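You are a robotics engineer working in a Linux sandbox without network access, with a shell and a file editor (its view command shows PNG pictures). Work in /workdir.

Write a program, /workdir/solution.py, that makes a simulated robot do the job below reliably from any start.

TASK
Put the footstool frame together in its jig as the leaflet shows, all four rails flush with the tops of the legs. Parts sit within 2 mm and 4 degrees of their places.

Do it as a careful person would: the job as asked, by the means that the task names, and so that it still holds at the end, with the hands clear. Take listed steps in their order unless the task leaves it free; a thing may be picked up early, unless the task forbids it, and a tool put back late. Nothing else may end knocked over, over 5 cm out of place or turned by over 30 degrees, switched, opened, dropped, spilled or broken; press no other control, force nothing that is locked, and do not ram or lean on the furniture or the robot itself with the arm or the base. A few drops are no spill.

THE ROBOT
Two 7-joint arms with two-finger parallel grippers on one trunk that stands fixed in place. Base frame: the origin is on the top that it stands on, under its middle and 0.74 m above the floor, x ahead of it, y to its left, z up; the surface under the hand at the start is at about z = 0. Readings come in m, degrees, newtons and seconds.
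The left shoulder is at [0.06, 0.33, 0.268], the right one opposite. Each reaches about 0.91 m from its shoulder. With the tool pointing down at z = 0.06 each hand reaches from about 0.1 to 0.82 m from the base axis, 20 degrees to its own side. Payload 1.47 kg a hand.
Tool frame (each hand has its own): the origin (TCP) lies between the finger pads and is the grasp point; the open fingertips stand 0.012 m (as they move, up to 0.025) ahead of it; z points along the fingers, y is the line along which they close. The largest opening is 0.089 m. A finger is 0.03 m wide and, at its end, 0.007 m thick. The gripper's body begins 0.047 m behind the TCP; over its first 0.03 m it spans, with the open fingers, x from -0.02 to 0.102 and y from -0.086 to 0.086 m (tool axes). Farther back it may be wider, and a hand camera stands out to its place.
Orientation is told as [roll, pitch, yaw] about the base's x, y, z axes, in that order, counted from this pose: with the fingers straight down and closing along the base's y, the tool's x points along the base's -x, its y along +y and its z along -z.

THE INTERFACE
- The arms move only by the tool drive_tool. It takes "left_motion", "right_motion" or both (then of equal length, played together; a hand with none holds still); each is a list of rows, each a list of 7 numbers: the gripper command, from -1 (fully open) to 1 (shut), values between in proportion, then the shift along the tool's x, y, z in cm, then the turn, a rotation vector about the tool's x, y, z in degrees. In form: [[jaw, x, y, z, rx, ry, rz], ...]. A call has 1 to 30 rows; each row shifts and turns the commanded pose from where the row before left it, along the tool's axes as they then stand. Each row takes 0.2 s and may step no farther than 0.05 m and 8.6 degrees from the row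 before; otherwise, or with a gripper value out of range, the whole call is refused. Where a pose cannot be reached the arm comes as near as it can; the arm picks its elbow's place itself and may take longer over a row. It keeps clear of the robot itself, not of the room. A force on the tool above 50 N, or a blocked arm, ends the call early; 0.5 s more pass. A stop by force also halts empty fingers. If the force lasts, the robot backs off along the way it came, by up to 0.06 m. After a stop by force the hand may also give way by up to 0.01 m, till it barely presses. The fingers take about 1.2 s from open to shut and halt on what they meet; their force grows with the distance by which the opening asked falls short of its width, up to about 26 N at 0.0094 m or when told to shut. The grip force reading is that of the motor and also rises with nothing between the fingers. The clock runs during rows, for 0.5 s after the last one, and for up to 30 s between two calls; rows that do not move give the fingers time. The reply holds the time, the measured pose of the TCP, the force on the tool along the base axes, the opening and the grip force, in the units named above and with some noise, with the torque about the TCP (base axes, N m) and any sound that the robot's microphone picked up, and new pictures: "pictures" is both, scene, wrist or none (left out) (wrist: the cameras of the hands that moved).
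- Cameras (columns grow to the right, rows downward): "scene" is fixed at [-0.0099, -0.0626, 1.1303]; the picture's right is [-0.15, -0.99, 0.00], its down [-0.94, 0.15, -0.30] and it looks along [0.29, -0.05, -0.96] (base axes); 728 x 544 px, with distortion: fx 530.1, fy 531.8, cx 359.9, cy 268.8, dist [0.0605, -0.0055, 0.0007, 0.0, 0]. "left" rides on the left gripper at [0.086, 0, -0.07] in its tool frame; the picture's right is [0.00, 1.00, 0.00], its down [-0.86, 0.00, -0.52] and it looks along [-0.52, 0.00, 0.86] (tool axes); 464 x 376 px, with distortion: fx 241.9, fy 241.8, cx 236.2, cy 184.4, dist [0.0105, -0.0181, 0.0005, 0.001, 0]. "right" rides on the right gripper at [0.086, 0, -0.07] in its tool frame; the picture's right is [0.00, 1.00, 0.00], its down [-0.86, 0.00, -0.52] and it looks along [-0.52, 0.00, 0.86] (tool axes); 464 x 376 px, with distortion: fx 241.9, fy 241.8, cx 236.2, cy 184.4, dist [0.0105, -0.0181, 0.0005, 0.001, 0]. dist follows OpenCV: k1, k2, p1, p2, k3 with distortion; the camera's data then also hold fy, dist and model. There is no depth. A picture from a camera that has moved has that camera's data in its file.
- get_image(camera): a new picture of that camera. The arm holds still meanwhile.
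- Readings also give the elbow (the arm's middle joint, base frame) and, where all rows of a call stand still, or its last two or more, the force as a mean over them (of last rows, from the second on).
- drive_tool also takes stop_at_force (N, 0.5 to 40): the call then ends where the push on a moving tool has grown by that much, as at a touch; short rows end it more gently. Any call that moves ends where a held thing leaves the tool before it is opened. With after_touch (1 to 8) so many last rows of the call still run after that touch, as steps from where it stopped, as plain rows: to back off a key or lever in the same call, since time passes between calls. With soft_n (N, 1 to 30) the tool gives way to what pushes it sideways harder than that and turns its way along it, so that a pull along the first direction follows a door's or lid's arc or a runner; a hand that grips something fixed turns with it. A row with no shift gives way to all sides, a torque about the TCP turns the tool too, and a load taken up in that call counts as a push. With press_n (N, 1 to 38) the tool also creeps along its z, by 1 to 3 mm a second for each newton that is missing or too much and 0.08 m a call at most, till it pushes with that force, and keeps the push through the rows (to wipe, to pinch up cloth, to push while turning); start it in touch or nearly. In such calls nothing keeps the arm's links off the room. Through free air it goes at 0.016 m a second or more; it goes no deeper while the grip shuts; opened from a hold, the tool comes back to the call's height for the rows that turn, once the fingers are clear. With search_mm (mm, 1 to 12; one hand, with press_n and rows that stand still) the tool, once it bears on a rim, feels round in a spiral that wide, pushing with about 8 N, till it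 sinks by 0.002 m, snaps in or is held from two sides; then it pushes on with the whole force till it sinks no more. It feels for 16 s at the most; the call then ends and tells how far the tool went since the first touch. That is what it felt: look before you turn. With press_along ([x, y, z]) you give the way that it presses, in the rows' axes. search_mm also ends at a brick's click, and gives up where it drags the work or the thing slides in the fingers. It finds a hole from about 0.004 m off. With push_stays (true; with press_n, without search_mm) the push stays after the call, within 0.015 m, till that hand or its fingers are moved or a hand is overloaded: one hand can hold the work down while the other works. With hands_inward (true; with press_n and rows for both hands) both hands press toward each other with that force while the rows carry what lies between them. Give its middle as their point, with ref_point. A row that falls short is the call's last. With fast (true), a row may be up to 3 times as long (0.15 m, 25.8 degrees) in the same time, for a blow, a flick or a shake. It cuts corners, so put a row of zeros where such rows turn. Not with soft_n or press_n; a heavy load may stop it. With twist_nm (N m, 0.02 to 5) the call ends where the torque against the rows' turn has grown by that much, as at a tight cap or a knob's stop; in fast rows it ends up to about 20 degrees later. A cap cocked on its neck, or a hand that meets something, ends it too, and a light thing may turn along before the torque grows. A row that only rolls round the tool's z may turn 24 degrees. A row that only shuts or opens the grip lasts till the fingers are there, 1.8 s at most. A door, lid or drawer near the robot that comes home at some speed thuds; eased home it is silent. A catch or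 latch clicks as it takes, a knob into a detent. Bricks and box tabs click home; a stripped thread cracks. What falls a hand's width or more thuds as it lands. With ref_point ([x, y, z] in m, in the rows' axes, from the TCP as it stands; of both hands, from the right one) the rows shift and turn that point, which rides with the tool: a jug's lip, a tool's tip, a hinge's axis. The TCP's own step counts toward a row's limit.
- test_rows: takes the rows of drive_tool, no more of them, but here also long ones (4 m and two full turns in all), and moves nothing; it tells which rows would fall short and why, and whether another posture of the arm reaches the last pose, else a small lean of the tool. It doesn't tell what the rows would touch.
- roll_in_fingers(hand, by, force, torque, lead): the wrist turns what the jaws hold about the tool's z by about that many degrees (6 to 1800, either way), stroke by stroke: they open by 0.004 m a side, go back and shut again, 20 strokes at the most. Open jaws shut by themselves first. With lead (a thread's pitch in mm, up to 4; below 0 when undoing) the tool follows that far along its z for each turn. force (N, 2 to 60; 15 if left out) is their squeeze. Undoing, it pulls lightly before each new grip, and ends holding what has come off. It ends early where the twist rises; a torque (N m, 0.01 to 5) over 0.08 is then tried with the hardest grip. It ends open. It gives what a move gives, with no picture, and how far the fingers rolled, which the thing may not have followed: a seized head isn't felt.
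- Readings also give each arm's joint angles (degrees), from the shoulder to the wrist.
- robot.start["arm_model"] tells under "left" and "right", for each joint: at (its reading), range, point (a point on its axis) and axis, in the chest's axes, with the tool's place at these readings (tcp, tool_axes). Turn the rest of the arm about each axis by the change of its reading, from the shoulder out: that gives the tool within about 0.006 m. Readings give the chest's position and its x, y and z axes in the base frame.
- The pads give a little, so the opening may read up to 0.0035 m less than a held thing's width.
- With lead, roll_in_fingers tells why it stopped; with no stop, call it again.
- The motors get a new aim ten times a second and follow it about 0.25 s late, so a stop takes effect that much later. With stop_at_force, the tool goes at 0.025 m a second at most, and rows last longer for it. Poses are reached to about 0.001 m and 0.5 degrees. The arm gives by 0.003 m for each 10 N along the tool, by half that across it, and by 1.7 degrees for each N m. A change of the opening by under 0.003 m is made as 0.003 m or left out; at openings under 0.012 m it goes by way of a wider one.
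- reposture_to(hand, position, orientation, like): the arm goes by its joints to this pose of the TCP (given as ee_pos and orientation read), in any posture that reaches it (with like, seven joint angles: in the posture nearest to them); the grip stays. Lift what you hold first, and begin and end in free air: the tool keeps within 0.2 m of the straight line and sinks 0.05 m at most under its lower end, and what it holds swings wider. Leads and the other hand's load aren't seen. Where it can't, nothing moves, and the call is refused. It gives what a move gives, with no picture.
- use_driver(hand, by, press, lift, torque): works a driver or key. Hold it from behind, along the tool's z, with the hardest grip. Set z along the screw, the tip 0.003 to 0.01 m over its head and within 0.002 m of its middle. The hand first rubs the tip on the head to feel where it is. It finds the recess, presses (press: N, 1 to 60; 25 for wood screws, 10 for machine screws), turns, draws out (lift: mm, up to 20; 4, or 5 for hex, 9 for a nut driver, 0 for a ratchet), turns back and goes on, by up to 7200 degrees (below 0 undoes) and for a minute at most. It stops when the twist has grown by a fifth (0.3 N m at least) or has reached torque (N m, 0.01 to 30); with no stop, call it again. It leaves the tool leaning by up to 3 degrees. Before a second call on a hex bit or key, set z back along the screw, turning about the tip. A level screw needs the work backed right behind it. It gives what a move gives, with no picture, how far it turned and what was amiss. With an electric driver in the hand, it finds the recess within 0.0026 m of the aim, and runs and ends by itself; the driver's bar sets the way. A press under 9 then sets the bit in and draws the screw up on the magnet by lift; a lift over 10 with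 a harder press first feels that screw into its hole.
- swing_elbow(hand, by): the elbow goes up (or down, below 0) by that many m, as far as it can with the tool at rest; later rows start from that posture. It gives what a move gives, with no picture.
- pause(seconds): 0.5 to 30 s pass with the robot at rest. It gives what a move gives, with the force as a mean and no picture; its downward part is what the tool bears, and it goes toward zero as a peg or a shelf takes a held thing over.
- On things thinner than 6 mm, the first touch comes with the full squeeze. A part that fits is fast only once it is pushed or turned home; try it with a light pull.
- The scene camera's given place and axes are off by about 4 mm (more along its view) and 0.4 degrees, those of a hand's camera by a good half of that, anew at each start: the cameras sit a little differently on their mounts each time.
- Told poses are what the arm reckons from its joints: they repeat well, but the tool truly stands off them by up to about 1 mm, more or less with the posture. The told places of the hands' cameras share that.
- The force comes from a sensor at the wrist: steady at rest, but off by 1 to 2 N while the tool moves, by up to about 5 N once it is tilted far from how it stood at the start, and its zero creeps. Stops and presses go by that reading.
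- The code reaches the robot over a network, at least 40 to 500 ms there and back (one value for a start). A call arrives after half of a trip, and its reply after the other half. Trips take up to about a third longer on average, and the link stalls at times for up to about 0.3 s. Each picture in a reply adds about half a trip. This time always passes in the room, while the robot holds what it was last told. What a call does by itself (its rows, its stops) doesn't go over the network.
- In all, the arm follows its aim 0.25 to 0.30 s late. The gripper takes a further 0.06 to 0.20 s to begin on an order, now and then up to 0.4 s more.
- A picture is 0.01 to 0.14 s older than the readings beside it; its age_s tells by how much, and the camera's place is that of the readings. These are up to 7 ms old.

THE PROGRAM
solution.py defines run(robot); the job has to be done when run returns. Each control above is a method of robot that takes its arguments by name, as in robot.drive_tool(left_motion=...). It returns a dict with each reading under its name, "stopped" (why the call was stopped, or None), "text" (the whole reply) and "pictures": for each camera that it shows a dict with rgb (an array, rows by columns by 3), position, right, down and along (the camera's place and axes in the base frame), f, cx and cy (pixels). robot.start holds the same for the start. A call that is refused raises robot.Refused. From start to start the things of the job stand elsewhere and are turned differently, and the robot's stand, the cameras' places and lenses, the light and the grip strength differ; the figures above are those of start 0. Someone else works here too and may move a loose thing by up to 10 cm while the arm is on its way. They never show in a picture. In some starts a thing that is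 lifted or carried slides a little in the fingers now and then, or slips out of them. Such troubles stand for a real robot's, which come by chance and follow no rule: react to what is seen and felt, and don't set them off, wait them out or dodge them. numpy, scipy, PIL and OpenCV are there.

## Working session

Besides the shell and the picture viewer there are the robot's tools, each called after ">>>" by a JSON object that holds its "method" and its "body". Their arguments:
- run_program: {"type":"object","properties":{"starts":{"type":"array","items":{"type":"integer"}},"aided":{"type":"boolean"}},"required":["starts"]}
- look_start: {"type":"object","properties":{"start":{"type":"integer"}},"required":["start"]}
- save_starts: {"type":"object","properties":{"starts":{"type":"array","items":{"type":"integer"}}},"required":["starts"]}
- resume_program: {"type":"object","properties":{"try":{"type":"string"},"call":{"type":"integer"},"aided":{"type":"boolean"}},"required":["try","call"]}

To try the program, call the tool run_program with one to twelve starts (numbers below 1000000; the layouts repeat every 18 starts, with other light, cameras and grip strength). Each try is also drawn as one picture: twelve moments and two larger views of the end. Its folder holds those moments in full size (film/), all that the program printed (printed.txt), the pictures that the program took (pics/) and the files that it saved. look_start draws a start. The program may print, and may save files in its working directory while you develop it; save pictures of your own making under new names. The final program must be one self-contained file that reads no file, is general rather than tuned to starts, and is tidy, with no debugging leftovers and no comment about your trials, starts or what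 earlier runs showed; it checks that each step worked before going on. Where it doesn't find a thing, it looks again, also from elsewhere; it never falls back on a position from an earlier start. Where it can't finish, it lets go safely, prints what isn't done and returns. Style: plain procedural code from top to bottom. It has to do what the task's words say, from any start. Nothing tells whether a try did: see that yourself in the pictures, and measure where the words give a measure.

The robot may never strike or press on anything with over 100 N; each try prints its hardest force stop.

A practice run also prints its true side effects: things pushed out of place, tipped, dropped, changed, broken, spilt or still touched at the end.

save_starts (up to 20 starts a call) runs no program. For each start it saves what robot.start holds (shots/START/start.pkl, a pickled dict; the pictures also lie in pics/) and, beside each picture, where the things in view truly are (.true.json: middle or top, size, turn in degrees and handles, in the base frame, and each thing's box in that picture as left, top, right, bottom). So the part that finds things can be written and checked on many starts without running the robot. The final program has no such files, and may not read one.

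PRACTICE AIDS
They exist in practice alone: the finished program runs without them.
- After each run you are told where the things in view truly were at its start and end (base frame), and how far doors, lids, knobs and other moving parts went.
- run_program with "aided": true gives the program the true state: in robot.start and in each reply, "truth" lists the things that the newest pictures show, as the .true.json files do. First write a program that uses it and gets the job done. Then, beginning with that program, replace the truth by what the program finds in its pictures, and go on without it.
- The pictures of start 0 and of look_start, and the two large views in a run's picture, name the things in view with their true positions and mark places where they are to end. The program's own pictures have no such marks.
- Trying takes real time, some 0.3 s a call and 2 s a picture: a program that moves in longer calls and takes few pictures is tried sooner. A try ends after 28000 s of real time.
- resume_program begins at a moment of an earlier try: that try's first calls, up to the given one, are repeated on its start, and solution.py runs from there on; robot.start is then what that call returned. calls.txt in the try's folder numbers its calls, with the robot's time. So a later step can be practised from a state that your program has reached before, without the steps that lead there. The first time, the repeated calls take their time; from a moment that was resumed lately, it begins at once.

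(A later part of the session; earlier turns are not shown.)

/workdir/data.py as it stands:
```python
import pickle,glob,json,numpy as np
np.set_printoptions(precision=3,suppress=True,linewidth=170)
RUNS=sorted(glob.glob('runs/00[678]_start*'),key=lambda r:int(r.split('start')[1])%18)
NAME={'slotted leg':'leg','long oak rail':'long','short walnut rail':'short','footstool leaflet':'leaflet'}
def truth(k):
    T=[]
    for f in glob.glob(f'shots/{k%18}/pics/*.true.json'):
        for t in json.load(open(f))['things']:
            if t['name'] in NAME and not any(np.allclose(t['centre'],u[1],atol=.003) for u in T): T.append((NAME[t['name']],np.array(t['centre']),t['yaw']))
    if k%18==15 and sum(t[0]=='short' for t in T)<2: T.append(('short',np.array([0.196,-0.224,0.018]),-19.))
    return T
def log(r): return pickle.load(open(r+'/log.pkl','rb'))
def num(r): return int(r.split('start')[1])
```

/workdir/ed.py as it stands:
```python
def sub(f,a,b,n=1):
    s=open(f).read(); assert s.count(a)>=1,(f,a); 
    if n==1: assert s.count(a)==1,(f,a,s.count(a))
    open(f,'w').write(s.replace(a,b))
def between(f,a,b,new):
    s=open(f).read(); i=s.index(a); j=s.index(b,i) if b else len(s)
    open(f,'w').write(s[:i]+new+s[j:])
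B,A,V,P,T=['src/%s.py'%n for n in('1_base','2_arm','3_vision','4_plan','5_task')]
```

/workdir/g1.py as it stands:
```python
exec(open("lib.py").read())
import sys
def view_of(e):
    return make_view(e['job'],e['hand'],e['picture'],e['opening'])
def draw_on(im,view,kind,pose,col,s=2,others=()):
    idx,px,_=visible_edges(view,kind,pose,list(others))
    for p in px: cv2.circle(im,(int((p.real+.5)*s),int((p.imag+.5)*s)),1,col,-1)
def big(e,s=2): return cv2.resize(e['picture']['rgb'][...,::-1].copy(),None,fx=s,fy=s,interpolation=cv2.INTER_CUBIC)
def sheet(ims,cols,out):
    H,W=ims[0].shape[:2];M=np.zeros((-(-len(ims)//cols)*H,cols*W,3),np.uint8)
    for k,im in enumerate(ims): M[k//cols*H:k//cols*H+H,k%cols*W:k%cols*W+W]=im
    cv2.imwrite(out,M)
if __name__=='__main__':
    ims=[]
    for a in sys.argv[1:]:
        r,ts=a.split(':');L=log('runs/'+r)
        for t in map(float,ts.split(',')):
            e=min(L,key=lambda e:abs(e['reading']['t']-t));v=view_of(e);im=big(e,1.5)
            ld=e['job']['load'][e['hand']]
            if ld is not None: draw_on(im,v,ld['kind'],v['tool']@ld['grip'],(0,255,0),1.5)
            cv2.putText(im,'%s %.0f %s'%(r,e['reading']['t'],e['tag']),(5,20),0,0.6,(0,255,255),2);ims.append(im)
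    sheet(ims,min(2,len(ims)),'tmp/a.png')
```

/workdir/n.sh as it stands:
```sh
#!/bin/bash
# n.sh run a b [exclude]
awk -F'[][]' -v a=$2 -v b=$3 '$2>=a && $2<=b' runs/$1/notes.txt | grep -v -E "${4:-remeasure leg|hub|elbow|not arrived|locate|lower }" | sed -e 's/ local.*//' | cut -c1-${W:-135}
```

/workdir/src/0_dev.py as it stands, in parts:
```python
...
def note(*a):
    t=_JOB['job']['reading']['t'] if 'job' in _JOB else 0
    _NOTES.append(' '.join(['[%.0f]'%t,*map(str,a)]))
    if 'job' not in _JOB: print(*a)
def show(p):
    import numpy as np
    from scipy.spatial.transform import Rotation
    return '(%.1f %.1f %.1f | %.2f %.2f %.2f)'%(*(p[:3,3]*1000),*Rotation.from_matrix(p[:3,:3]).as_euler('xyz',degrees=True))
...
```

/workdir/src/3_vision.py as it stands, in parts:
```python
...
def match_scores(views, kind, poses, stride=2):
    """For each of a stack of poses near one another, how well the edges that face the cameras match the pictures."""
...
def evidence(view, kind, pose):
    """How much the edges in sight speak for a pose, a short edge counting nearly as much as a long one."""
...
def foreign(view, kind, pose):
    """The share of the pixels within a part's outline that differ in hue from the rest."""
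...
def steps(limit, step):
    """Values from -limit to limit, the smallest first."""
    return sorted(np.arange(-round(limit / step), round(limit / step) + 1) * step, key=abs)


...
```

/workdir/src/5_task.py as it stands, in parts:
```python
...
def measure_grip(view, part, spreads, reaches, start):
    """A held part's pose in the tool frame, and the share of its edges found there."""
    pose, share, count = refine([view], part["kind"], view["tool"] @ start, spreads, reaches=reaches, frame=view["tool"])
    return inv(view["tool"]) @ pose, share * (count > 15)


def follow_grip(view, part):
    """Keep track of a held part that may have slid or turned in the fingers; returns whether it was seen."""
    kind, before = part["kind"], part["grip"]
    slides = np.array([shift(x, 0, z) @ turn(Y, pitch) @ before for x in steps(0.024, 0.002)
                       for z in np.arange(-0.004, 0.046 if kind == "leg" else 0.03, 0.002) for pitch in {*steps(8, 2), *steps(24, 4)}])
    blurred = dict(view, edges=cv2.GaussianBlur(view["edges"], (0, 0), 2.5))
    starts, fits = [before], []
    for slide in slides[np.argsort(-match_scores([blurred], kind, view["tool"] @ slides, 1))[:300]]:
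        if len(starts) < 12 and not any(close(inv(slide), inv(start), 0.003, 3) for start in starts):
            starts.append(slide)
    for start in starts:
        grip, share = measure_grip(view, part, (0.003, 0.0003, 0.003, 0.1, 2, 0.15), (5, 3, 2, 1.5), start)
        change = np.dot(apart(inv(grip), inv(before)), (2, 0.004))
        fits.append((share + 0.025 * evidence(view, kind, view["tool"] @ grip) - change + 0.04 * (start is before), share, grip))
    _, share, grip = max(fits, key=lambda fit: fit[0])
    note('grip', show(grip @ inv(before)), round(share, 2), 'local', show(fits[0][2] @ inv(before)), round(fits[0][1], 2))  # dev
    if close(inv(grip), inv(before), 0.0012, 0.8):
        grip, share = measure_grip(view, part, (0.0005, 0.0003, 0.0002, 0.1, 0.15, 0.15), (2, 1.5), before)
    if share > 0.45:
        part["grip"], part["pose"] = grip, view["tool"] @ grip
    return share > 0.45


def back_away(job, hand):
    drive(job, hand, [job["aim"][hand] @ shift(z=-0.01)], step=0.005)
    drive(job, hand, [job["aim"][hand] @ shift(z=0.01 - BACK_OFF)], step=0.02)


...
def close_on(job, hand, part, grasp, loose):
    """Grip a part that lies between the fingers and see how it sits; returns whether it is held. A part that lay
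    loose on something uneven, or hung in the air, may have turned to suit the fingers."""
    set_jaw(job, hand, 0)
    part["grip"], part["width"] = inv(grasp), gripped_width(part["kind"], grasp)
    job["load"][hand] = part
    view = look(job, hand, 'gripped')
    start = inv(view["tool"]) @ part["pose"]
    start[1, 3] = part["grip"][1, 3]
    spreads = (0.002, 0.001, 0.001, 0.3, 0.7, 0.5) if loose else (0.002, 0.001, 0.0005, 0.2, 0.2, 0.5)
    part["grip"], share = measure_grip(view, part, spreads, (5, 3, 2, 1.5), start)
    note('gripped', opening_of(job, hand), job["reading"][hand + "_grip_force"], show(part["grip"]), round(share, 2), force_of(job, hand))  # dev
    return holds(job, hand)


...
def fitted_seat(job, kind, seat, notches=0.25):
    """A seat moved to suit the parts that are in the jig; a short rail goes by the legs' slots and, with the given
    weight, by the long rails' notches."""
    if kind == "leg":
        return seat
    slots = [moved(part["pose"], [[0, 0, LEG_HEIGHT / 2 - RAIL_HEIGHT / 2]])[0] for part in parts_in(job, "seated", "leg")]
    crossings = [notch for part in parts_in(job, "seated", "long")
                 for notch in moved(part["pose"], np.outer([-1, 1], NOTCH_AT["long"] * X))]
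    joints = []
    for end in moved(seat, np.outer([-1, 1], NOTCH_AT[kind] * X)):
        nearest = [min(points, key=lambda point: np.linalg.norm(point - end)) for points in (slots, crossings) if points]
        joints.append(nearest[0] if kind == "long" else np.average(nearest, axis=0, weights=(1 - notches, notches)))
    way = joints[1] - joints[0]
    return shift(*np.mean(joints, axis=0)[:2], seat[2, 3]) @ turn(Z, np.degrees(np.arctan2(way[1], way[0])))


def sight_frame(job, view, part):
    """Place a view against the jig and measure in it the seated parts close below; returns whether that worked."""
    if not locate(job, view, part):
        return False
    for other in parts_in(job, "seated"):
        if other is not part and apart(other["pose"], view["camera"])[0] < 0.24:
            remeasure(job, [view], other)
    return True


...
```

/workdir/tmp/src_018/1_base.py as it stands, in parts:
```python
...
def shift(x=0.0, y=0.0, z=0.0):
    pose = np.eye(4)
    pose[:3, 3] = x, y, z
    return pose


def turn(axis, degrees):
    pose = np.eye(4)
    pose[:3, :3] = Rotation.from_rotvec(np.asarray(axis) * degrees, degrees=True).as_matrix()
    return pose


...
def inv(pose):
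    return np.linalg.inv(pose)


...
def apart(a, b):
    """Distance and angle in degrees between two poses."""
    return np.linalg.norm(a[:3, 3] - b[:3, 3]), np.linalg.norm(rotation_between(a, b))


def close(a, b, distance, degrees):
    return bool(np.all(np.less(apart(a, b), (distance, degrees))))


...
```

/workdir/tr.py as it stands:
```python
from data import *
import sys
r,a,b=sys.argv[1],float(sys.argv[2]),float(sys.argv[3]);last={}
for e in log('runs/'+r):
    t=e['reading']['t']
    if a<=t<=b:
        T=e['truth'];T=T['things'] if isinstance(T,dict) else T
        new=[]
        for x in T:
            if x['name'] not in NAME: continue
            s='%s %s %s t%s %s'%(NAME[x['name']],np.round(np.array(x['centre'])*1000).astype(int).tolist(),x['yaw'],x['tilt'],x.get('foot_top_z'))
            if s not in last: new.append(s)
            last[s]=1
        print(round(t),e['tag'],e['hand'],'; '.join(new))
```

View /workdir/tmp/a.png

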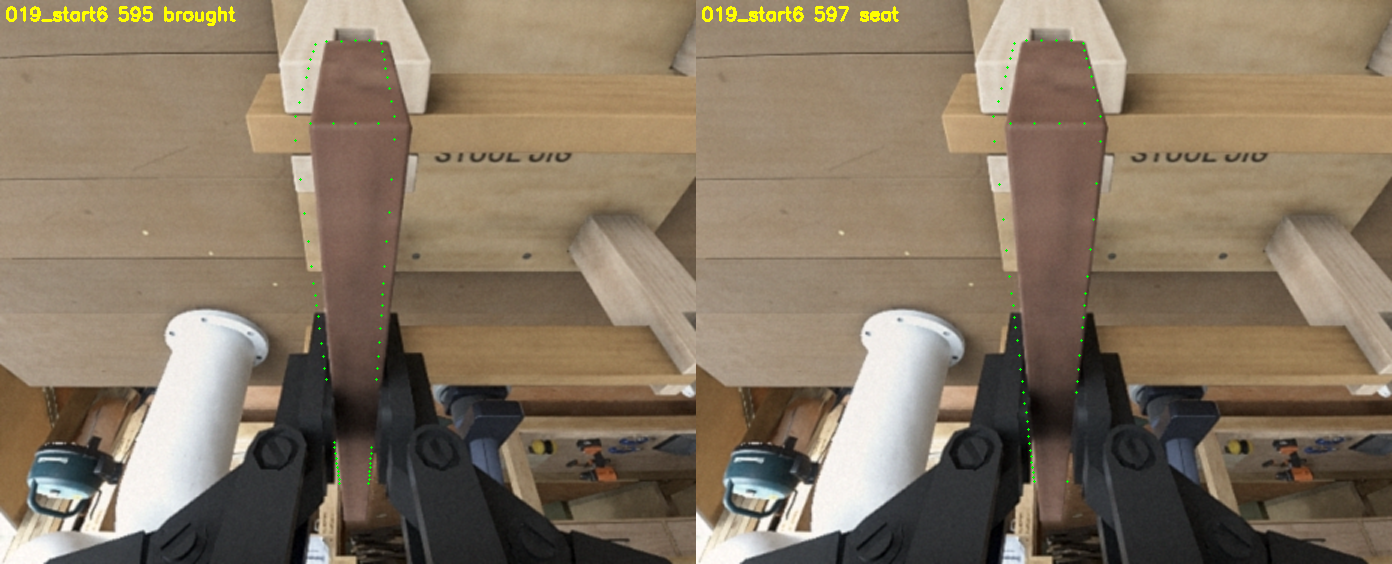

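```bash
cd /workdir; cat > taps.py <<'E'
import sys,glob,re,os,numpy as np,collections
S=collections.defaultdict(list)
for r in sorted(sum((glob.glob('runs/%s_start*'%k) for k in sys.argv[1:]),[])):
    f=r+'/notes.txt' if os.path.exists(r+'/notes.txt') else r+'/printed.txt'
    T=[(m[0],m[1],round(float(m[2])*1000),int(m[3])) for m in re.findall(r'\[(\d+)\] TAP (\w+) ([\d.]+) (\d+)',open(f).read())]
    for k,t in enumerate(T):
        if k+1==len(T) or T[k+1][3]==0: S[t[1],t[2]].append((t[3],r[5:].replace('_start','/'),t[0]))
for k,v in S.items(): print(k,len(v),sorted(x[0] for x in v if x[0]),[x for x in v if x[0]>3])
E
python taps.py 018 019; grep -h gripped runs/019*/notes.txt | awk '{print $(NF-3),$(NF-4),$6,$10,$11}' | sort | head -0; grep -h gripped runs/019*/notes.txt | sed -e 's/\[ /[/' | sort -k12,12n | cut -c1-100 | head -12
```

```text
('leg', 14) 39 [1, 1, 1, 1, 2, 2] []
('long', 36) 19 [] []
('short', 36) 19 [1] []
('short', 18) 19 [1, 1, 12] [(12, '019/199', '686')]
('short', 12) 19 [1, 1, 2, 2, 6, 17] [(17, '019/213', '732'), (6, '019/6', '670')]
[583] gripped 0.0119 23.9 (-23.2 0.2 22.9 | 179.86 14.96 -0.42) 0.41 [0.1 -1.7  1.5]
[1196] gripped 0.0121 28.0 (-27.6 0.8 12.7 | 179.94 0.08 179.99) 0.64 [-0.4  0.3  0.5]
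[730] gripped 0.0119 28.2 (-28.3 0.4 13.0 | 179.92 -0.53 -179.80) 0.72 [-1.1 -0.1 -0.1]
[1990] gripped 0.012 27.5 (-23.8 0.3 22.7 | 179.70 -14.76 -179.54) 0.74 [-1.2 -1.1 -0.2]
[574] gripped 0.012 27.4 (-22.7 0.8 21.9 | -179.69 -14.93 -179.69) 0.74 [0.1 -0.1 -0.3]
[642] gripped 0.0121 21.4 (-23.1 0.3 22.6 | 179.96 15.05 0.06) 0.74 [0.1 -0.8 -0.3]
[955] gripped 0.04 27.4 (8.9 0.8 15.6 | 120.20 -0.21 90.06) 0.74 [-0.4  0.  -0.3]
[1066] gripped 0.0121 27.5 (-22.3 0.9 22.9 | -179.87 14.92 0.05) 0.75 [0.4 0.3 0.6]
[598] gripped 0.012 22.8 (-29.8 -0.4 12.7 | -179.98 -0.08 -179.87) 0.77 [-0.1 -0.7  0.1]
[1093] gripped 0.04 21.8 (-1.1 0.5 50.6 | 179.95 -0.42 -0.20) 0.78 [-1.  -0.4 -1. ]
[201] gripped 0.04 27.5 (-0.7 0.3 50.1 | 179.80 0.09 -90.13) 0.78 [-0.1  0.  -0.4]
[1133] gripped 0.04 27.8 (-0.7 0.4 49.3 | -179.72 0.06 0.12) 0.79 [0.3  0.6 -0.1]
```

```bash
cd /workdir; W=125 ./n.sh 019_start213 556 800 "hub|elbow|not arrived|locate|lower |there|grip \(" | head -70; python tr.py 019_start213 585 790 | cut -c1-250 | grep -v "seat left $"
```

```text
[556] remeasure long (74.9 0.0 143.9 | -0.02 -0.05 -90.19) 0.94 84
[556] remeasure leg (74.9 104.8 86.5 | 0.05 -0.05 89.81) 0.97 66
[556] remeasure short (-0.6 105.2 144.0 | -0.04 0.03 179.46) 0.82 64
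[556] home? short 0.6 0.1 [-0.3  0.  -0. ]
[556] MOVE left short (195.5 -223.6 18.8 | 0.01 -0.02 161.45) (-28.0 0.0 15.9 | 180.00 15.00 180.00) 11.1 0.032 []
[566] recheck short (-0.5 1.4 -0.0 | -0.01 -0.03 -0.11) 0.93 116
[571] recheck short (0.2 0.1 -0.2 | -0.01 -0.06 0.04) 0.83 118
[574] gripped 0.012 27.4 (-22.7 0.8 21.9 | -179.69 -14.93 -179.69) 0.74 [ 0.1 -0.1 -0.3]
[585] remeasure long (74.8 0.4 143.9 | -0.07 -0.03 -89.97) 0.98 72
[585] remeasure leg (74.6 -104.8 87.0 | 0.02 -0.04 -0.18) 0.85 49
[585] line up (1.3 -1.1 69.2 | 0.13 -2.30 0.30) target (-0.4 -104.3 144.0 | -0.02 0.02 179.62)
[589] remeasure long (74.6 0.0 143.8 | -0.13 -0.01 -90.04) 0.99 63
[589] remeasure leg (74.5 -104.8 86.9 | 0.05 -0.02 -0.13) 0.89 58
[589] line up (-0.9 -0.5 38.8 | 0.19 2.33 -0.00) target (-0.4 -104.3 144.0 | -0.02 0.02 179.59)
[594] TAP short 0.036 0 1.2 [ 2.4  -0.14]
[596] remeasure long (74.6 -0.1 143.8 | -0.17 -0.00 -90.05) 0.93 61
[596] remeasure leg (74.5 -104.8 86.9 | 0.09 -0.03 0.08) 0.89 64
[596] line up (-0.1 -1.0 38.3 | -0.16 0.07 0.03) target (-0.5 -104.4 144.0 | -0.02 0.02 179.56)
[601] TAP short 0.036 1 0.8 [ 1.2  -0.12]
[602] line up (-0.3 0.9 33.8 | -0.17 -0.13 0.82) target (-0.5 -103.6 144.0 | -0.02 0.02 178.91)
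[608] TAP short 0.018 0 0.3 [ 0.8  -0.04]
[609] line up (0.1 0.3 18.3 | 0.12 -2.03 0.11) target (-0.5 -103.6 144.0 | -0.02 0.02 178.91)
[614] TAP short 0.011999999999999999 0 1.7 [ 4.6  -0.39]
[616] line up (-0.0 -0.1 17.9 | 0.11 -2.64 0.14) target (-0.5 -103.6 144.0 | -0.02 0.02 178.91)
[621] TAP short 0.011999999999999999 1 1.7 [ 1.2  -0.07]
[623] line up (-0.2 0.0 16.9 | 0.01 -1.95 -0.18) target (-0.5 -103.6 144.0 | -0.02 0.02 178.91)
[627] TAP short 0.011999999999999999 2 2.4 [ 4.7  -0.31]
[630] line up (0.0 -0.9 18.2 | 0.11 -1.76 -0.09) target (-0.5 -103.6 144.0 | -0.02 0.02 178.91)
[634] TAP short 0.011999999999999999 3 1.8 [ 5.3 -0.4]
[636] line up (1.4 0.2 17.0 | -0.01 -2.83 -0.14) target (-0.5 -103.6 144.0 | -0.02 0.02 178.91)
[641] TAP short 0.011999999999999999 4 2.2 [ 4.8 -0.4]
[643] line up (-0.3 0.3 16.9 | -0.21 -2.12 0.07) target (-0.5 -103.6 144.0 | -0.02 0.02 178.91)
[648] TAP short 0.011999999999999999 5 2.8 [ 5.   -0.37]
[650] line up (0.1 -0.5 16.3 | 0.26 -1.94 -0.07) target (-0.5 -103.6 144.0 | -0.02 0.02 178.91)
[655] TAP short 0.011999999999999999 6 1.9 [ 4.9  -0.44]
[657] line up (-0.0 0.5 16.6 | -0.13 -2.13 0.06) target (-0.5 -103.6 144.0 | -0.02 0.02 178.91)
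[662] TAP short 0.011999999999999999 7 2.2 [ 4.9  -0.38]
[664] line up (0.1 -0.9 16.1 | 0.06 -1.73 0.22) target (-0.5 -103.6 144.0 | -0.02 0.02 178.91)
[669] TAP short 0.011999999999999999 8 2.9 [ 5.1  -0.43]
[671] line up (-0.1 0.0 17.7 | 0.05 -3.35 -0.14) target (-0.5 -103.6 144.0 | -0.02 0.02 178.91)
[676] TAP short 0.011999999999999999 9 2.1 [ 5.5  -0.42]
[678] line up (-1.1 0.1 15.5 | 0.05 -2.21 -0.14) target (-0.5 -103.6 144.0 | -0.02 0.02 178.91)
[683] TAP short 0.011999999999999999 10 1.1 [ 4.9  -0.36]
[685] line up (-0.3 -1.5 16.9 | -0.14 -1.92 0.11) target (-0.5 -103.6 144.0 | -0.02 0.02 178.91)
[690] TAP short 0.011999999999999999 11 0.7 [ 4.1  -0.32]
[692] line up (-0.1 0.1 17.5 | 0.16 -1.93 -0.23) target (-0.5 -103.6 144.0 | -0.02 0.02 178.91)
[697] TAP short 0.011999999999999999 12 1.6 [ 5.1  -0.45]
[699] line up (-0.9 -0.3 16.9 | -0.14 -2.00 0.03) target (-0.5 -103.6 144.0 | -0.02 0.02 178.91)
[703] TAP short 0.011999999999999999 13 1.9 [ 5.6 -0.4]
[706] line up (0.3 -0.9 16.9 | 0.05 -2.83 0.00) target (-0.5 -103.6 144.0 | -0.02 0.02 178.91)
[710] TAP short 0.011999999999999999 14 1.9 [ 5.8  -0.43]
[712] line up (-0.4 0.7 15.4 | 0.25 -2.03 -0.20) target (-0.5 -103.6 144.0 | -0.02 0.02 178.91)
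[717] TAP short 0.011999999999999999 15 2.8 [ 6.5  -0.43]
[720] line up (-0.3 -1.4 15.7 | 0.35 -3.21 -0.06) target (-0.5 -103.6 144.0 | -0.02 0.02 178.91)
[725] TAP short 0.011999999999999999 16 1.3 [ 5.4 -0.4]
[727] line up (0.6 0.1 16.1 | -0.34 -2.57 0.03) target (-0.5 -103.6 144.0 | -0.02 0.02 178.91)
[732] TAP short 0.011999999999999999 17 2.1 [ 5.3  -0.47]
[733] FAILED
[758] recheck short (-0.3 -0.2 0.0 | -0.01 -0.02 -0.08) 0.91 114
[800] reposture left [  3.4 -39.7 -18.6 116.7 -12.2 101.3  16.5]
589 seat left leg [255, 45, 87] -90.0 t0 [0.012, 0.162]; leg [405, 255, 87] 180.0 t0 [0.012, 0.162]; leg [405, 45, 87] -90.0 t0 [0.012, 0.162]; leg [255, 255, 87] -90.0 t0 [0.012, 0.162]; long [255, 151, 144] -90.0 t0 [0.126, 0.162]; short [330, 255,
596 seat left short [330, 47, 182] 0.0 t0 [0.164, 0.201]
602 seat left leg [255, 46, 87] -90.0 t0 [0.012, 0.162]; short [330, 46, 178] 0.0 t0 [0.16, 0.196]
609 seat left leg [255, 47, 87] -91.0 t1 [0.012, 0.163]; long [255, 151, 144] -90.0 t0 [0.126, 0.163]; short [330, 47, 162] -1.0 t2 [0.141, 0.184]
616 seat left leg [404, 46, 87] -90.0 t0 [0.012, 0.162]; short [330, 256, 144] 0.0 t0 [0.126, 0.162]; long [404, 151, 144] 90.0 t0 [0.126, 0.162]; short [329, 47, 162] -1.0 t3 [0.139, 0.185]
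623 seat left leg [255, 47, 88] -91.0 t2 [0.012, 0.163]; leg [404, 45, 87] -91.0 t0 [0.012, 0.162]; leg [255, 256, 87] -90.0 t0 [0.012, 0.162]; long [255, 151, 145] -90.0 t0 [0.126, 0.163]; short [330, 47, 161] -1.0 t3 [0.138, 0.185]
630 seat left leg [255, 47, 88] -91.0 t2 [0.012, 0.164]; leg [404, 46, 87] -91.0 t1 [0.012, 0.163]; long [255, 151, 145] -90.0 t0 [0.126, 0.164]; long [404, 151, 144] 90.0 t0 [0.126, 0.163]; short [329, 48, 163] -1.0 t3 [0.14, 0.186]
636 seat left leg [254, 47, 88] -91.0 t2 [0.013, 0.164]; leg [404, 45, 87] -91.0 t1 [0.012, 0.163]; long [254, 151, 145] -91.0 t0 [0.126, 0.164]; long [404, 150, 144] 89.0 t1 [0.126, 0.162]; short [328, 47, 162] -1.0 t3 [0.138, 0.185]
643 seat left leg [405, 45, 87] -91.0 t0 [0.012, 0.162]; long [255, 150, 145] -90.0 t0 [0.126, 0.163]; long [405, 151, 144] 90.0 t0 [0.126, 0.162]; short [330, 47, 162] -1.0 t2 [0.139, 0.184]
650 seat left leg [405, 46, 87] -90.0 t0 [0.012, 0.162]; short [330, 48, 161] -1.0 t2 [0.139, 0.183]
657 seat left short [330, 47, 161] -1.0 t3 [0.138, 0.184]
664 seat left leg [405, 256, 87] -180.0 t0 [0.012, 0.162]; leg [405, 46, 87] -91.0 t1 [0.012, 0.163]; long [405, 152, 144] 90.0 t0 [0.126, 0.163]
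671 seat left leg [405, 255, 87] -180.0 t0 [0.012, 0.162]
678 seat left short [331, 47, 161] -1.0 t2 [0.138, 0.183]
685 seat left leg [255, 48, 88] -91.0 t2 [0.012, 0.163]; short [330, 48, 162] -1.0 t2 [0.14, 0.184]
692 seat left short [330, 47, 163] -1.0 t2 [0.141, 0.185]
699 seat left leg [405, 46, 87] -91.0 t0 [0.012, 0.162]; short [331, 48, 162] -1.0 t2 [0.14, 0.185]
706 seat left leg [254, 47, 88] -91.0 t2 [0.012, 0.164]; long [404, 151, 144] 90.0 t1 [0.126, 0.163]; short [329, 48, 161] -1.0 t3 [0.138, 0.185]
712 seat left short [330, 47, 160] -1.0 t3 [0.137, 0.183]
720 seat left leg [255, 48, 88] -91.0 t2 [0.012, 0.164]; long [255, 152, 145] -90.0 t1 [0.126, 0.164]; short [330, 49, 161] -1.0 t3 [0.137, 0.186]
727 seat left long [404, 150, 144] 90.0 t0 [0.126, 0.162]; short [329, 47, 161] -1.0 t3 [0.138, 0.184]
736 empty left leg [255, 45, 87] -91.0 t0 [0.012, 0.162]; leg [405, 256, 87] 180.0 t0 [0.012, 0.162]; long [255, 150, 144] -90.0 t0 [0.126, 0.162]; short [331, 47, 201] -2.0 t3 [0.178, 0.224]
746 brought left short [331, -148, 45] 0.0 t1 [0.024, 0.065]
758 stood left short [331, -148, 18] 0.0 t0 [0.0, 0.036]
767 tour left 
771 tour left 
776 tour left 
781 tour left 
786 tour left 
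```

```bash
cd /workdir; grep -n -E "FAILED|MOVE|DROPPED" runs/018_start14/printed.txt | cut -c1-110 | head -30; awk -F'[][]' '$2>=0' runs/018_start14/printed.txt | grep -B22 -A6 -m1 "FAILED" | grep -v -E "remeasure leg|locate" | cut -c1-130
```

```text
27:[108|192] MOVE left long (198.8 -234.3 18.4 | 0.04 0.00 173.91) (-78.0 0.0 12.9 | 180.00 0.00 180.00) 5.7 0
40:[186|297] MOVE left leg (426.7 151.8 75.1 | -0.03 -0.02 30.51) (0.0 0.0 50.0 | 180.00 0.00 -90.00) 3.8 0.06
103:[315|517] MOVE left leg (406.5 239.2 74.5 | -0.00 -0.05 -0.68) (0.0 0.0 50.0 | 180.00 0.00 -0.00) 4.3 0.06
125:[352|594] FAILED
156:[499|785] MOVE right leg (322.3 216.7 75.1 | 0.01 -0.02 2.95) (0.0 0.0 50.0 | 180.00 0.00 90.00) 3.6 0.06 
181:[582|900] MOVE left leg (382.3 349.9 74.8 | -0.01 -0.03 -0.21) (0.0 0.0 50.0 | 180.00 0.00 -0.00) 4.6 0.06
208:[654|995] MOVE left leg (82.3 192.3 74.7 | -0.00 -0.02 166.35) (0.0 0.0 53.1 | 180.00 15.00 90.00) 8.6 0.0
239:[719|1090] MOVE right long (384.0 -301.3 18.8 | -0.03 -0.01 -1.68) (40.0 -0.0 12.9 | 180.00 0.00 -0.00) 4.
277:[815|1221] FAILED
303:[923|1340] MOVE right long (256.4 -50.3 144.2 | 0.08 0.01 90.08) (40.0 -0.0 12.9 | 180.00 0.00 -0.00) 3.2 
336:[1004|1440] FAILED
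361:[1110|1558] MOVE left long (256.6 -50.8 144.5 | 0.06 -0.01 90.02) (-40.0 0.0 12.9 | 180.00 0.00 180.00) 3.
419:[1295|1787] MOVE left long (432.8 449.7 17.7 | 0.00 0.02 -179.70) (-40.0 0.0 12.9 | 180.00 0.00 180.00) 9.
424:[1332|1820] FAILED
425:[1332|1820] DROPPED left long (421.0 404.5 60.7 | -179.60 -0.10 -41.70)
450:[1436|1935] MOVE left long (387.5 435.8 5.4 | -90.00 0.02 156.08) (-39.0 -21.3 0.0 | 90.00 0.00 180.00) 4.
490:[1582|2102] MOVE right short (345.3 -356.6 18.2 | -0.01 -0.00 -7.40) (28.0 -0.0 12.9 | 180.00 0.00 -0.00) 
604:[1799|2476] FAILED
[315|517] MOVE left leg (406.5 239.2 74.5 | -0.00 -0.05 -0.68) (0.0 0.0 50.0 | 180.00 0.00 -0.00) 4.3 0.06 []
[325|530] elbow [ -6.5 -22.3  19.4 140.2   8.1  61.1   7.5] [ -6.4 -22.3  19.6 140.2   8.   61.1   7.5] [0.0005 0.2255]
[328|536] recheck leg (0.1 -0.4 -0.2 | 0.01 0.01 -0.35) 0.96 112
[328|536] recheck leg (0.1 -1.2 -0.2 | 0.03 -0.03 -0.09) 0.91 131
[336|544] recheck leg (-1.0 -0.1 0.1 | 0.02 -0.11 0.47) 0.94 147
[340|554] gripped 0.04 27.9 (-1.4 0.3 49.9 | -179.55 0.17 -0.33) 0.87 [0.2 0.3 0. ]
[351|575] elbow [ 29.2  31.1  32.8  87.7 -17.7  67.2 -25.1] [ 39.6  28.4  19.   88.1  -9.8  65.8 -29.8] [0.0006 0.2505]
[352|581] grip (5.7 0.0 31.7 | -0.04 -3.88 0.03) 0.93 local (1.7 0.0 -1.8 | 0.00 1.17 0.00) 0.31
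[352|582] no route left (406.8 -155.6 180.3 | 179.61 0.37 -90.33) (407.4 -148.0 212.2 | 179.60 -3.76 -90.27)
[352|582] side step [0. 0.] -0.003419270569590436 -0.003419270569590436
[352|582] hub left 20 0
[352|584] no route left (406.8 -155.6 180.3 | 179.61 0.37 -90.33) (398.4 207.0 420.0 | 180.00 0.00 -20.00)
[352|584] hub left 20 90
[352|586] no route left (406.8 -155.6 180.3 | 179.61 0.37 -90.33) (398.4 207.0 420.0 | -180.00 0.00 -110.00)
[352|586] hub left 20 -90
[352|588] no route left (406.8 -155.6 180.3 | 179.61 0.37 -90.33) (398.4 207.0 420.0 | 180.00 0.00 70.00)
[352|588] hub left -20 0
[352|590] no route left (406.8 -155.6 180.3 | 179.61 0.37 -90.33) (398.4 453.2 420.0 | 180.00 0.00 20.00)
[352|590] hub left -20 90
[352|592] no route left (406.8 -155.6 180.3 | 179.61 0.37 -90.33) (398.4 453.2 420.0 | 180.00 0.00 -70.00)
[352|592] hub left -20 -90
[352|594] no route left (406.8 -155.6 180.3 | 179.61 0.37 -90.33) (398.4 453.2 420.0 | 180.00 0.00 110.00)
[352|594] FAILED
[370|622] grip (0.1 -0.1 -0.3 | -0.06 -0.06 0.02) 0.87 local (0.1 -0.1 -0.3 | -0.06 -0.06 0.02) 0.87
[381|641] grip (-0.0 -0.1 0.2 | -0.05 -0.01 -0.02) 0.88 local (-0.0 -0.1 0.2 | -0.05 -0.01 -0.02) 0.88
[387|648] lower 11.6 -> -0.2 [ 0.   0.2 -1.7] [-0.03, 0.01, 0.0]
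[390|652] not arrived left [0.003  0.0883] stopped in row 9 (left hand): the force on the tool changed by as much as was asked; th
[390|652] lower 6.9 -> 3.0 [-0.2  0.1  0. ] [0.0, 0.01, 0.0]
[398|661] recheck leg (1.3 -0.9 -0.2 | -0.01 -0.01 -0.39) 0.95 135
```

```bash
cd /workdir; sed -n 490,625p runs/018_start14/printed.txt | grep -v -E "remeasure leg|locate|not arrived|hub|elbow" | sed -e 's/ local.*//' | cut -c1-120 | (head -22; echo ...; tail -32)
```

```text
[1582|2102] MOVE right short (345.3 -356.6 18.2 | -0.01 -0.00 -7.40) (28.0 -0.0 12.9 | 180.00 0.00 -0.00) 6.1 0.023 []
[1596|2114] recheck short (1.7 -1.3 -0.1 | -0.02 -0.01 -0.15) 0.78 113
[1596|2114] recheck short (-1.6 -0.5 -0.1 | -0.00 -0.02 -0.14) 0.93 106
[1603|2121] recheck short (-0.2 -0.5 -0.1 | 0.01 0.01 0.15) 0.71 86
[1607|2126] gripped 0.012 28.2 (-28.5 0.8 13.5 | -179.97 -0.13 -0.02) 0.84 [ 0.2  0.  -0.3]
[1621|2147] grip (-0.1 0.1 1.0 | 0.00 0.21 0.01) 0.95
[1624|2151] grip (-0.1 -0.0 0.7 | -0.00 0.15 0.02) 0.96
[1624|2152] remeasure long (74.6 -0.3 144.0 | 0.05 0.00 89.74) 0.86 85
[1624|2152] line up (1.9 1.1 68.2 | -0.24 0.23 0.01) target (0.0 104.8 144.0 | 0.04 0.01 -0.15)
[1630|2160] grip (-0.1 -0.0 0.7 | 0.00 -0.08 -0.03) 0.94
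[1630|2160] remeasure long (74.6 -0.1 144.0 | 0.08 0.01 89.79) 0.75 72
[1630|2160] line up (0.7 0.7 43.6 | 0.17 0.12 -0.00) target (-0.1 104.8 144.0 | 0.04 0.01 -0.15)
[1633|2164]    there (0.4 0.2 -0.0 | 0.17 0.12 -0.00)
[1636|2167] lower 6.3 -> 0.2 [-0.7 -0.9 -1.1] [0.02, -0.08, 0.03]
[1636|2167] TAP short 0.036 0 0.2 [-0.2   0.02]
[1637|2171] grip (-0.2 -0.1 2.1 | -0.00 0.25 -0.03) 0.9
[1637|2171] line up (0.3 0.0 30.7 | 0.17 -0.13 0.16) target (-0.1 105.2 144.0 | 0.04 0.01 -0.28)
[1641|2177]    there (0.2 0.1 0.2 | -0.03 0.08 -0.14)
[1644|2181] lower 6.1 -> 0.5 [-0.3 -0.3  1.5] [0.03, -0.1, 0.09]
[1644|2181] TAP short 0.018 0 0.5 [2.4  0.04]
[1647|2189] grip (0.0 0.0 -0.4 | 0.00 0.04 -0.02) 0.95
[1647|2189] line up (0.2 0.3 22.7 | -0.03 2.27 -0.11) target (-0.1 105.2 144.0 | 0.04 0.01 -0.28)
...
```

```bash
cd /workdir; sed -n 530,640p runs/018_start14/printed.txt | grep -v -E "remeasure leg|locate|not arrived|hub|elbow|there|lower " | sed -e 's/ local.*//' -e 's/target.*//' | cut -c1-100 | head -60
```

```text
[1670|2229] TAP short 0.011999999999999999 1 0.6 [ 3.7  -0.29]
[1673|2237] grip (0.1 -0.0 0.2 | 0.00 -0.06 -0.02) 0.91
[1673|2237] line up (-0.4 0.3 16.8 | -0.02 2.26 -0.05) 
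[1679|2246] TAP short 0.011999999999999999 2 1.1 [ 3.2  -0.25]
[1682|2252] grip (0.0 0.0 -0.3 | 0.00 -0.10 -0.00) 0.91
[1682|2252] line up (-0.3 -0.2 16.2 | -0.02 2.27 -0.05) 
[1689|2261] TAP short 0.011999999999999999 3 1.4 [ 2.5  -0.24]
[1691|2268] grip (0.0 0.0 -0.4 | 0.00 -0.13 0.00) 0.9
[1691|2268] line up (-0.2 0.3 16.8 | -0.02 2.27 -0.05) 
[1698|2279] TAP short 0.011999999999999999 4 1.3 [ 2.6 -0.2]
[1701|2287] grip (0.0 -0.0 -0.4 | -0.00 -0.11 -0.00) 0.91
[1701|2287] line up (-0.3 -0.4 17.4 | -0.02 2.27 -0.04) 
[1707|2297] TAP short 0.011999999999999999 5 1.0 [ 2.6  -0.28]
[1710|2304] grip (0.0 -0.0 -0.4 | -0.00 -0.17 0.01) 0.91
[1710|2304] line up (0.1 -0.2 16.9 | -0.12 1.88 -0.05) 
[1716|2314] TAP short 0.011999999999999999 6 1.2 [ 3.2  -0.22]
[1719|2322] grip (0.0 -0.0 -0.3 | 0.00 -0.15 0.00) 0.91
[1719|2322] line up (-0.8 0.3 16.5 | -0.02 2.19 0.06) 
[1725|2332] TAP short 0.011999999999999999 7 0.3 [ 1.8 -0.2]
[1728|2341] grip (0.0 0.0 -0.5 | -0.00 -0.17 0.00) 0.92
[1728|2341] line up (-0.6 -0.7 17.9 | -0.02 2.19 0.06) 
[1734|2350] TAP short 0.011999999999999999 8 1.0 [ 3.2  -0.29]
[1737|2357] grip (0.0 -0.0 -0.3 | -0.00 -0.13 0.00) 0.89
[1737|2357] line up (0.1 0.1 16.9 | -0.02 2.20 0.06) 
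[1744|2367] TAP short 0.011999999999999999 9 0.5 [ 4.1  -0.34]
[1746|2375] grip (0.0 -0.0 -0.5 | 0.00 -0.19 0.00) 0.92
[1746|2375] line up (-1.3 0.1 16.5 | -0.02 2.21 0.16) 
[1753|2385] TAP short 0.011999999999999999 10 1.2 [ 3.8  -0.27]
[1756|2394] grip (0.0 0.0 -0.2 | -0.00 -0.17 0.01) 0.88
[1756|2394] line up (0.6 -0.8 15.8 | -0.02 2.22 0.05) 
[1762|2404] TAP short 0.011999999999999999 11 0.8 [ 4.1  -0.35]
[1765|2411] grip (0.2 -0.0 -0.3 | -0.00 -0.44 -0.01) 0.88
[1765|2411] line up (0.3 1.0 15.2 | -0.02 2.23 -0.35) 
[1771|2422] TAP short 0.011999999999999999 12 0.0 [ 2.4  -0.11]
[1774|2430] grip (0.1 -0.0 -0.4 | -0.00 -0.48 -0.00) 0.91
[1774|2430] line up (-1.6 -0.7 17.3 | -0.02 1.95 -0.25) 
[1780|2440] TAP short 0.011999999999999999 13 0.9 [ 2.3  -0.14]
[1783|2448] grip (0.1 0.0 -0.3 | -0.00 -0.47 -0.00) 0.91
[1783|2448] line up (1.5 -0.5 18.5 | -0.02 2.07 -0.25) 
[1789|2457] TAP short 0.011999999999999999 14 0.3 [ 1.6  -0.04]
[1791|2463] grip (0.1 0.0 -0.3 | 0.00 -0.45 0.01) 0.91
[1791|2463] line up (-0.2 0.8 13.3 | 0.18 2.40 0.23) 
[1799|2476] FAILED
[1803|2486] grip (1.6 0.0 -2.2 | 0.00 -3.63 0.03) 0.93
[1813|2503] grip (0.2 0.2 2.3 | -0.00 -1.36 0.07) 0.88
[1830|2520] recheck short (0.2 0.7 -0.0 | -0.00 -0.01 -0.03) 0.94 98
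[1838|2528] reposture right [-166.1   43.3  156.4  116.8  -16.5  103.2   22.5]
[1890|2582] reposture left [ -9.8 -37.6 -11.9 117.   -6.9  99.9   9.3]
[1942|2631] remeasure long (-74.9 1.8 144.8 | 0.23 -0.09 90.01) 0.6 1058
[1942|2631] remeasure long (74.3 0.7 144.8 | 0.09 0.02 89.96) 0.9 1072
[1942|2631] remeasure long (-74.9 1.7 144.7 | 0.06 0.00 90.02) 0.59 1078
[1942|2631] remeasure short (-0.0 -103.9 143.2 | 0.00 -0.02 -0.36) 0.2 615
[1942|2631] remeasure short (-0.3 104.9 143.3 | 0.00 0.01 -0.34) 0.16 747
[1942|2642] found short (281.4 201.1 18.2 | -0.00 0.01 0.14) 0.88
[1942|2642] found long (256.4 -34.8 144.5 | -0.61 0.01 -89.99) 0.87
[1942|2642] found short (362.7 -502.5 18.7 | 0.01 -0.00 -103.94) 0.82
[1942|2642] home? leg 0.2 0.2 [0.2 0.  0. ]
[1942|2642] home? leg 0.6 0.3 [-0.59 -0.   -0.  ]
[1942|2642] home? leg 0.3 -0.1 [-0.25 -0.   -0.  ]
[1942|2642] home? leg 0.5 0.0 [-0.33 -0.   -0.  ]
```

```bash
cd /workdir; python - <<'E'
from ed import *
between(T,'def follow_grip(view, part):','def back_away','''def best_grip(view, part, grips):
    """Of some poses of a held part in the tool frame, the one that matches the view best."""
    blurred = dict(view, edges=cv2.GaussianBlur(view["edges"], (0, 0), 1.5))
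    return grips[match_scores([blurred], part["kind"], view["tool"] @ grips).argmax()]


def follow_grip(view, part):
    """Keep track of a held part that may have slid or turned in the fingers; returns whether it was seen."""
    kind, before, fits = part["kind"], part["grip"], []
    slides = np.array([shift(x, 0, z) for x in steps(0.024, 0.0015)
                       for z in np.arange(-0.004, 0.046 if kind == "leg" else 0.03, 0.0015)])
    for start in [before] + [best_grip(view, part, slides @ turn(Y, pitch) @ before) for pitch in {*steps(10, 2), *steps(24, 4)}]:
        grip, share = measure_grip(view, part, (0.003, 0.0003, 0.003, 0.1, 2, 0.15), (5, 3, 2, 1.5), start)
        pose, change = view["tool"] @ grip, np.dot(apart(inv(grip), inv(before)), (2, 0.004))
        merit = share + 0.025 * evidence(view, kind, pose) - 2 * foreign(view, kind, pose)
        fits.append((merit - change + 0.1 * (start is before), share, grip))
    _, share, grip = max(fits, key=lambda fit: fit[0])
    note('grip', show(grip @ inv(before)), round(share, 2), 'local', show(fits[0][2] @ inv(before)), round(fits[0][1], 2))  # dev
    if close(inv(grip), inv(before), 0.0012, 0.8):
        grip, share = measure_grip(view, part, (0.0005, 0.0003, 0.0002, 0.1, 0.15, 0.15), (2, 1.5), before)
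    if share > 0.45:
        part["grip"], part["pose"] = grip, view["tool"] @ grip
    return share > 0.45


''')
sub(T,'''    start[1, 3] = part["grip"][1, 3]
''','''    start[1, 3] = part["grip"][1, 3]
    start = best_grip(view, part, np.array([shift(y=aside) @ start for aside in steps(0.002, 0.00025)]))
''')
sub(T,'''other is not part and apart(other["pose"], view["camera"])[0] < 0.24:''','''other is not part and np.linalg.norm((other["pose"] - view["camera"])[:2, 3]) < 0.13:''')
sub(T,'''        nearest = [min(points, key=lambda point: np.linalg.norm(point - end)) for points in (slots, crossings) if points]
        joints.append(nearest[0] if kind == "long" else np.average(nearest, axis=0, weights=(1 - notches, notches)))
''','''        slot, notch = (min(points, key=lambda point: np.linalg.norm(point - end), default=end) for points in (slots, crossings))
        joints.append(slot + (kind == "short") * notches * np.clip(notch - slot, -0.001, 0.001))
''')
E
cat > h4.py <<'E'
from gd import *
import glob
for r in sorted(glob.glob('runs/019*')):
    if not os.path.exists(r+'/log.pkl'): continue
    L=log(r)
    for k,e in enumerate(L):
        if e['tag']!='gripped': continue
        part=e['job']['load'][e['hand']];view=view_of(e)
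        start = inv(view["tool"]) @ part["pose"];start[1, 3] = part["grip"][1, 3]
        s2=best_grip(view, part, np.array([shift(y=aside) @ start for aside in steps(0.002, 0.00025)]))
        sp=(0.002, 0.001, 0.0005, 0.2, 0.2, 0.5)
        a,b=(measure_grip(view, part, sp, (5, 3, 2, 1.5), s) for s in (start,s2))
        if abs(a[1]-b[1])>0.04 or b[1]<0.7: print(r,round(e['reading']['t']),part['kind'],show(a[0]),round(a[1],2),show(b[0]),round(b[1],2))
E
python h4.py
```

```text
runs/019_start198 989 short (-28.2 0.8 12.0 | 179.91 0.11 -179.93) 0.79 (-27.9 0.8 12.0 | 179.92 0.12 -179.93) 0.71
runs/019_start198 1196 short (-27.6 0.8 12.7 | 179.94 0.08 179.99) 0.64 (-27.9 0.9 12.7 | 179.90 0.04 179.91) 0.8
runs/019_start213 574 short (-22.7 0.8 21.9 | -179.69 -14.93 -179.69) 0.74 (-22.7 1.3 22.1 | -179.66 -14.93 179.96) 0.87
runs/019_start6 583 short (-23.2 0.2 22.9 | 179.86 14.96 -0.42) 0.41 (-23.2 1.4 22.7 | 179.89 14.98 -0.09) 0.81
```

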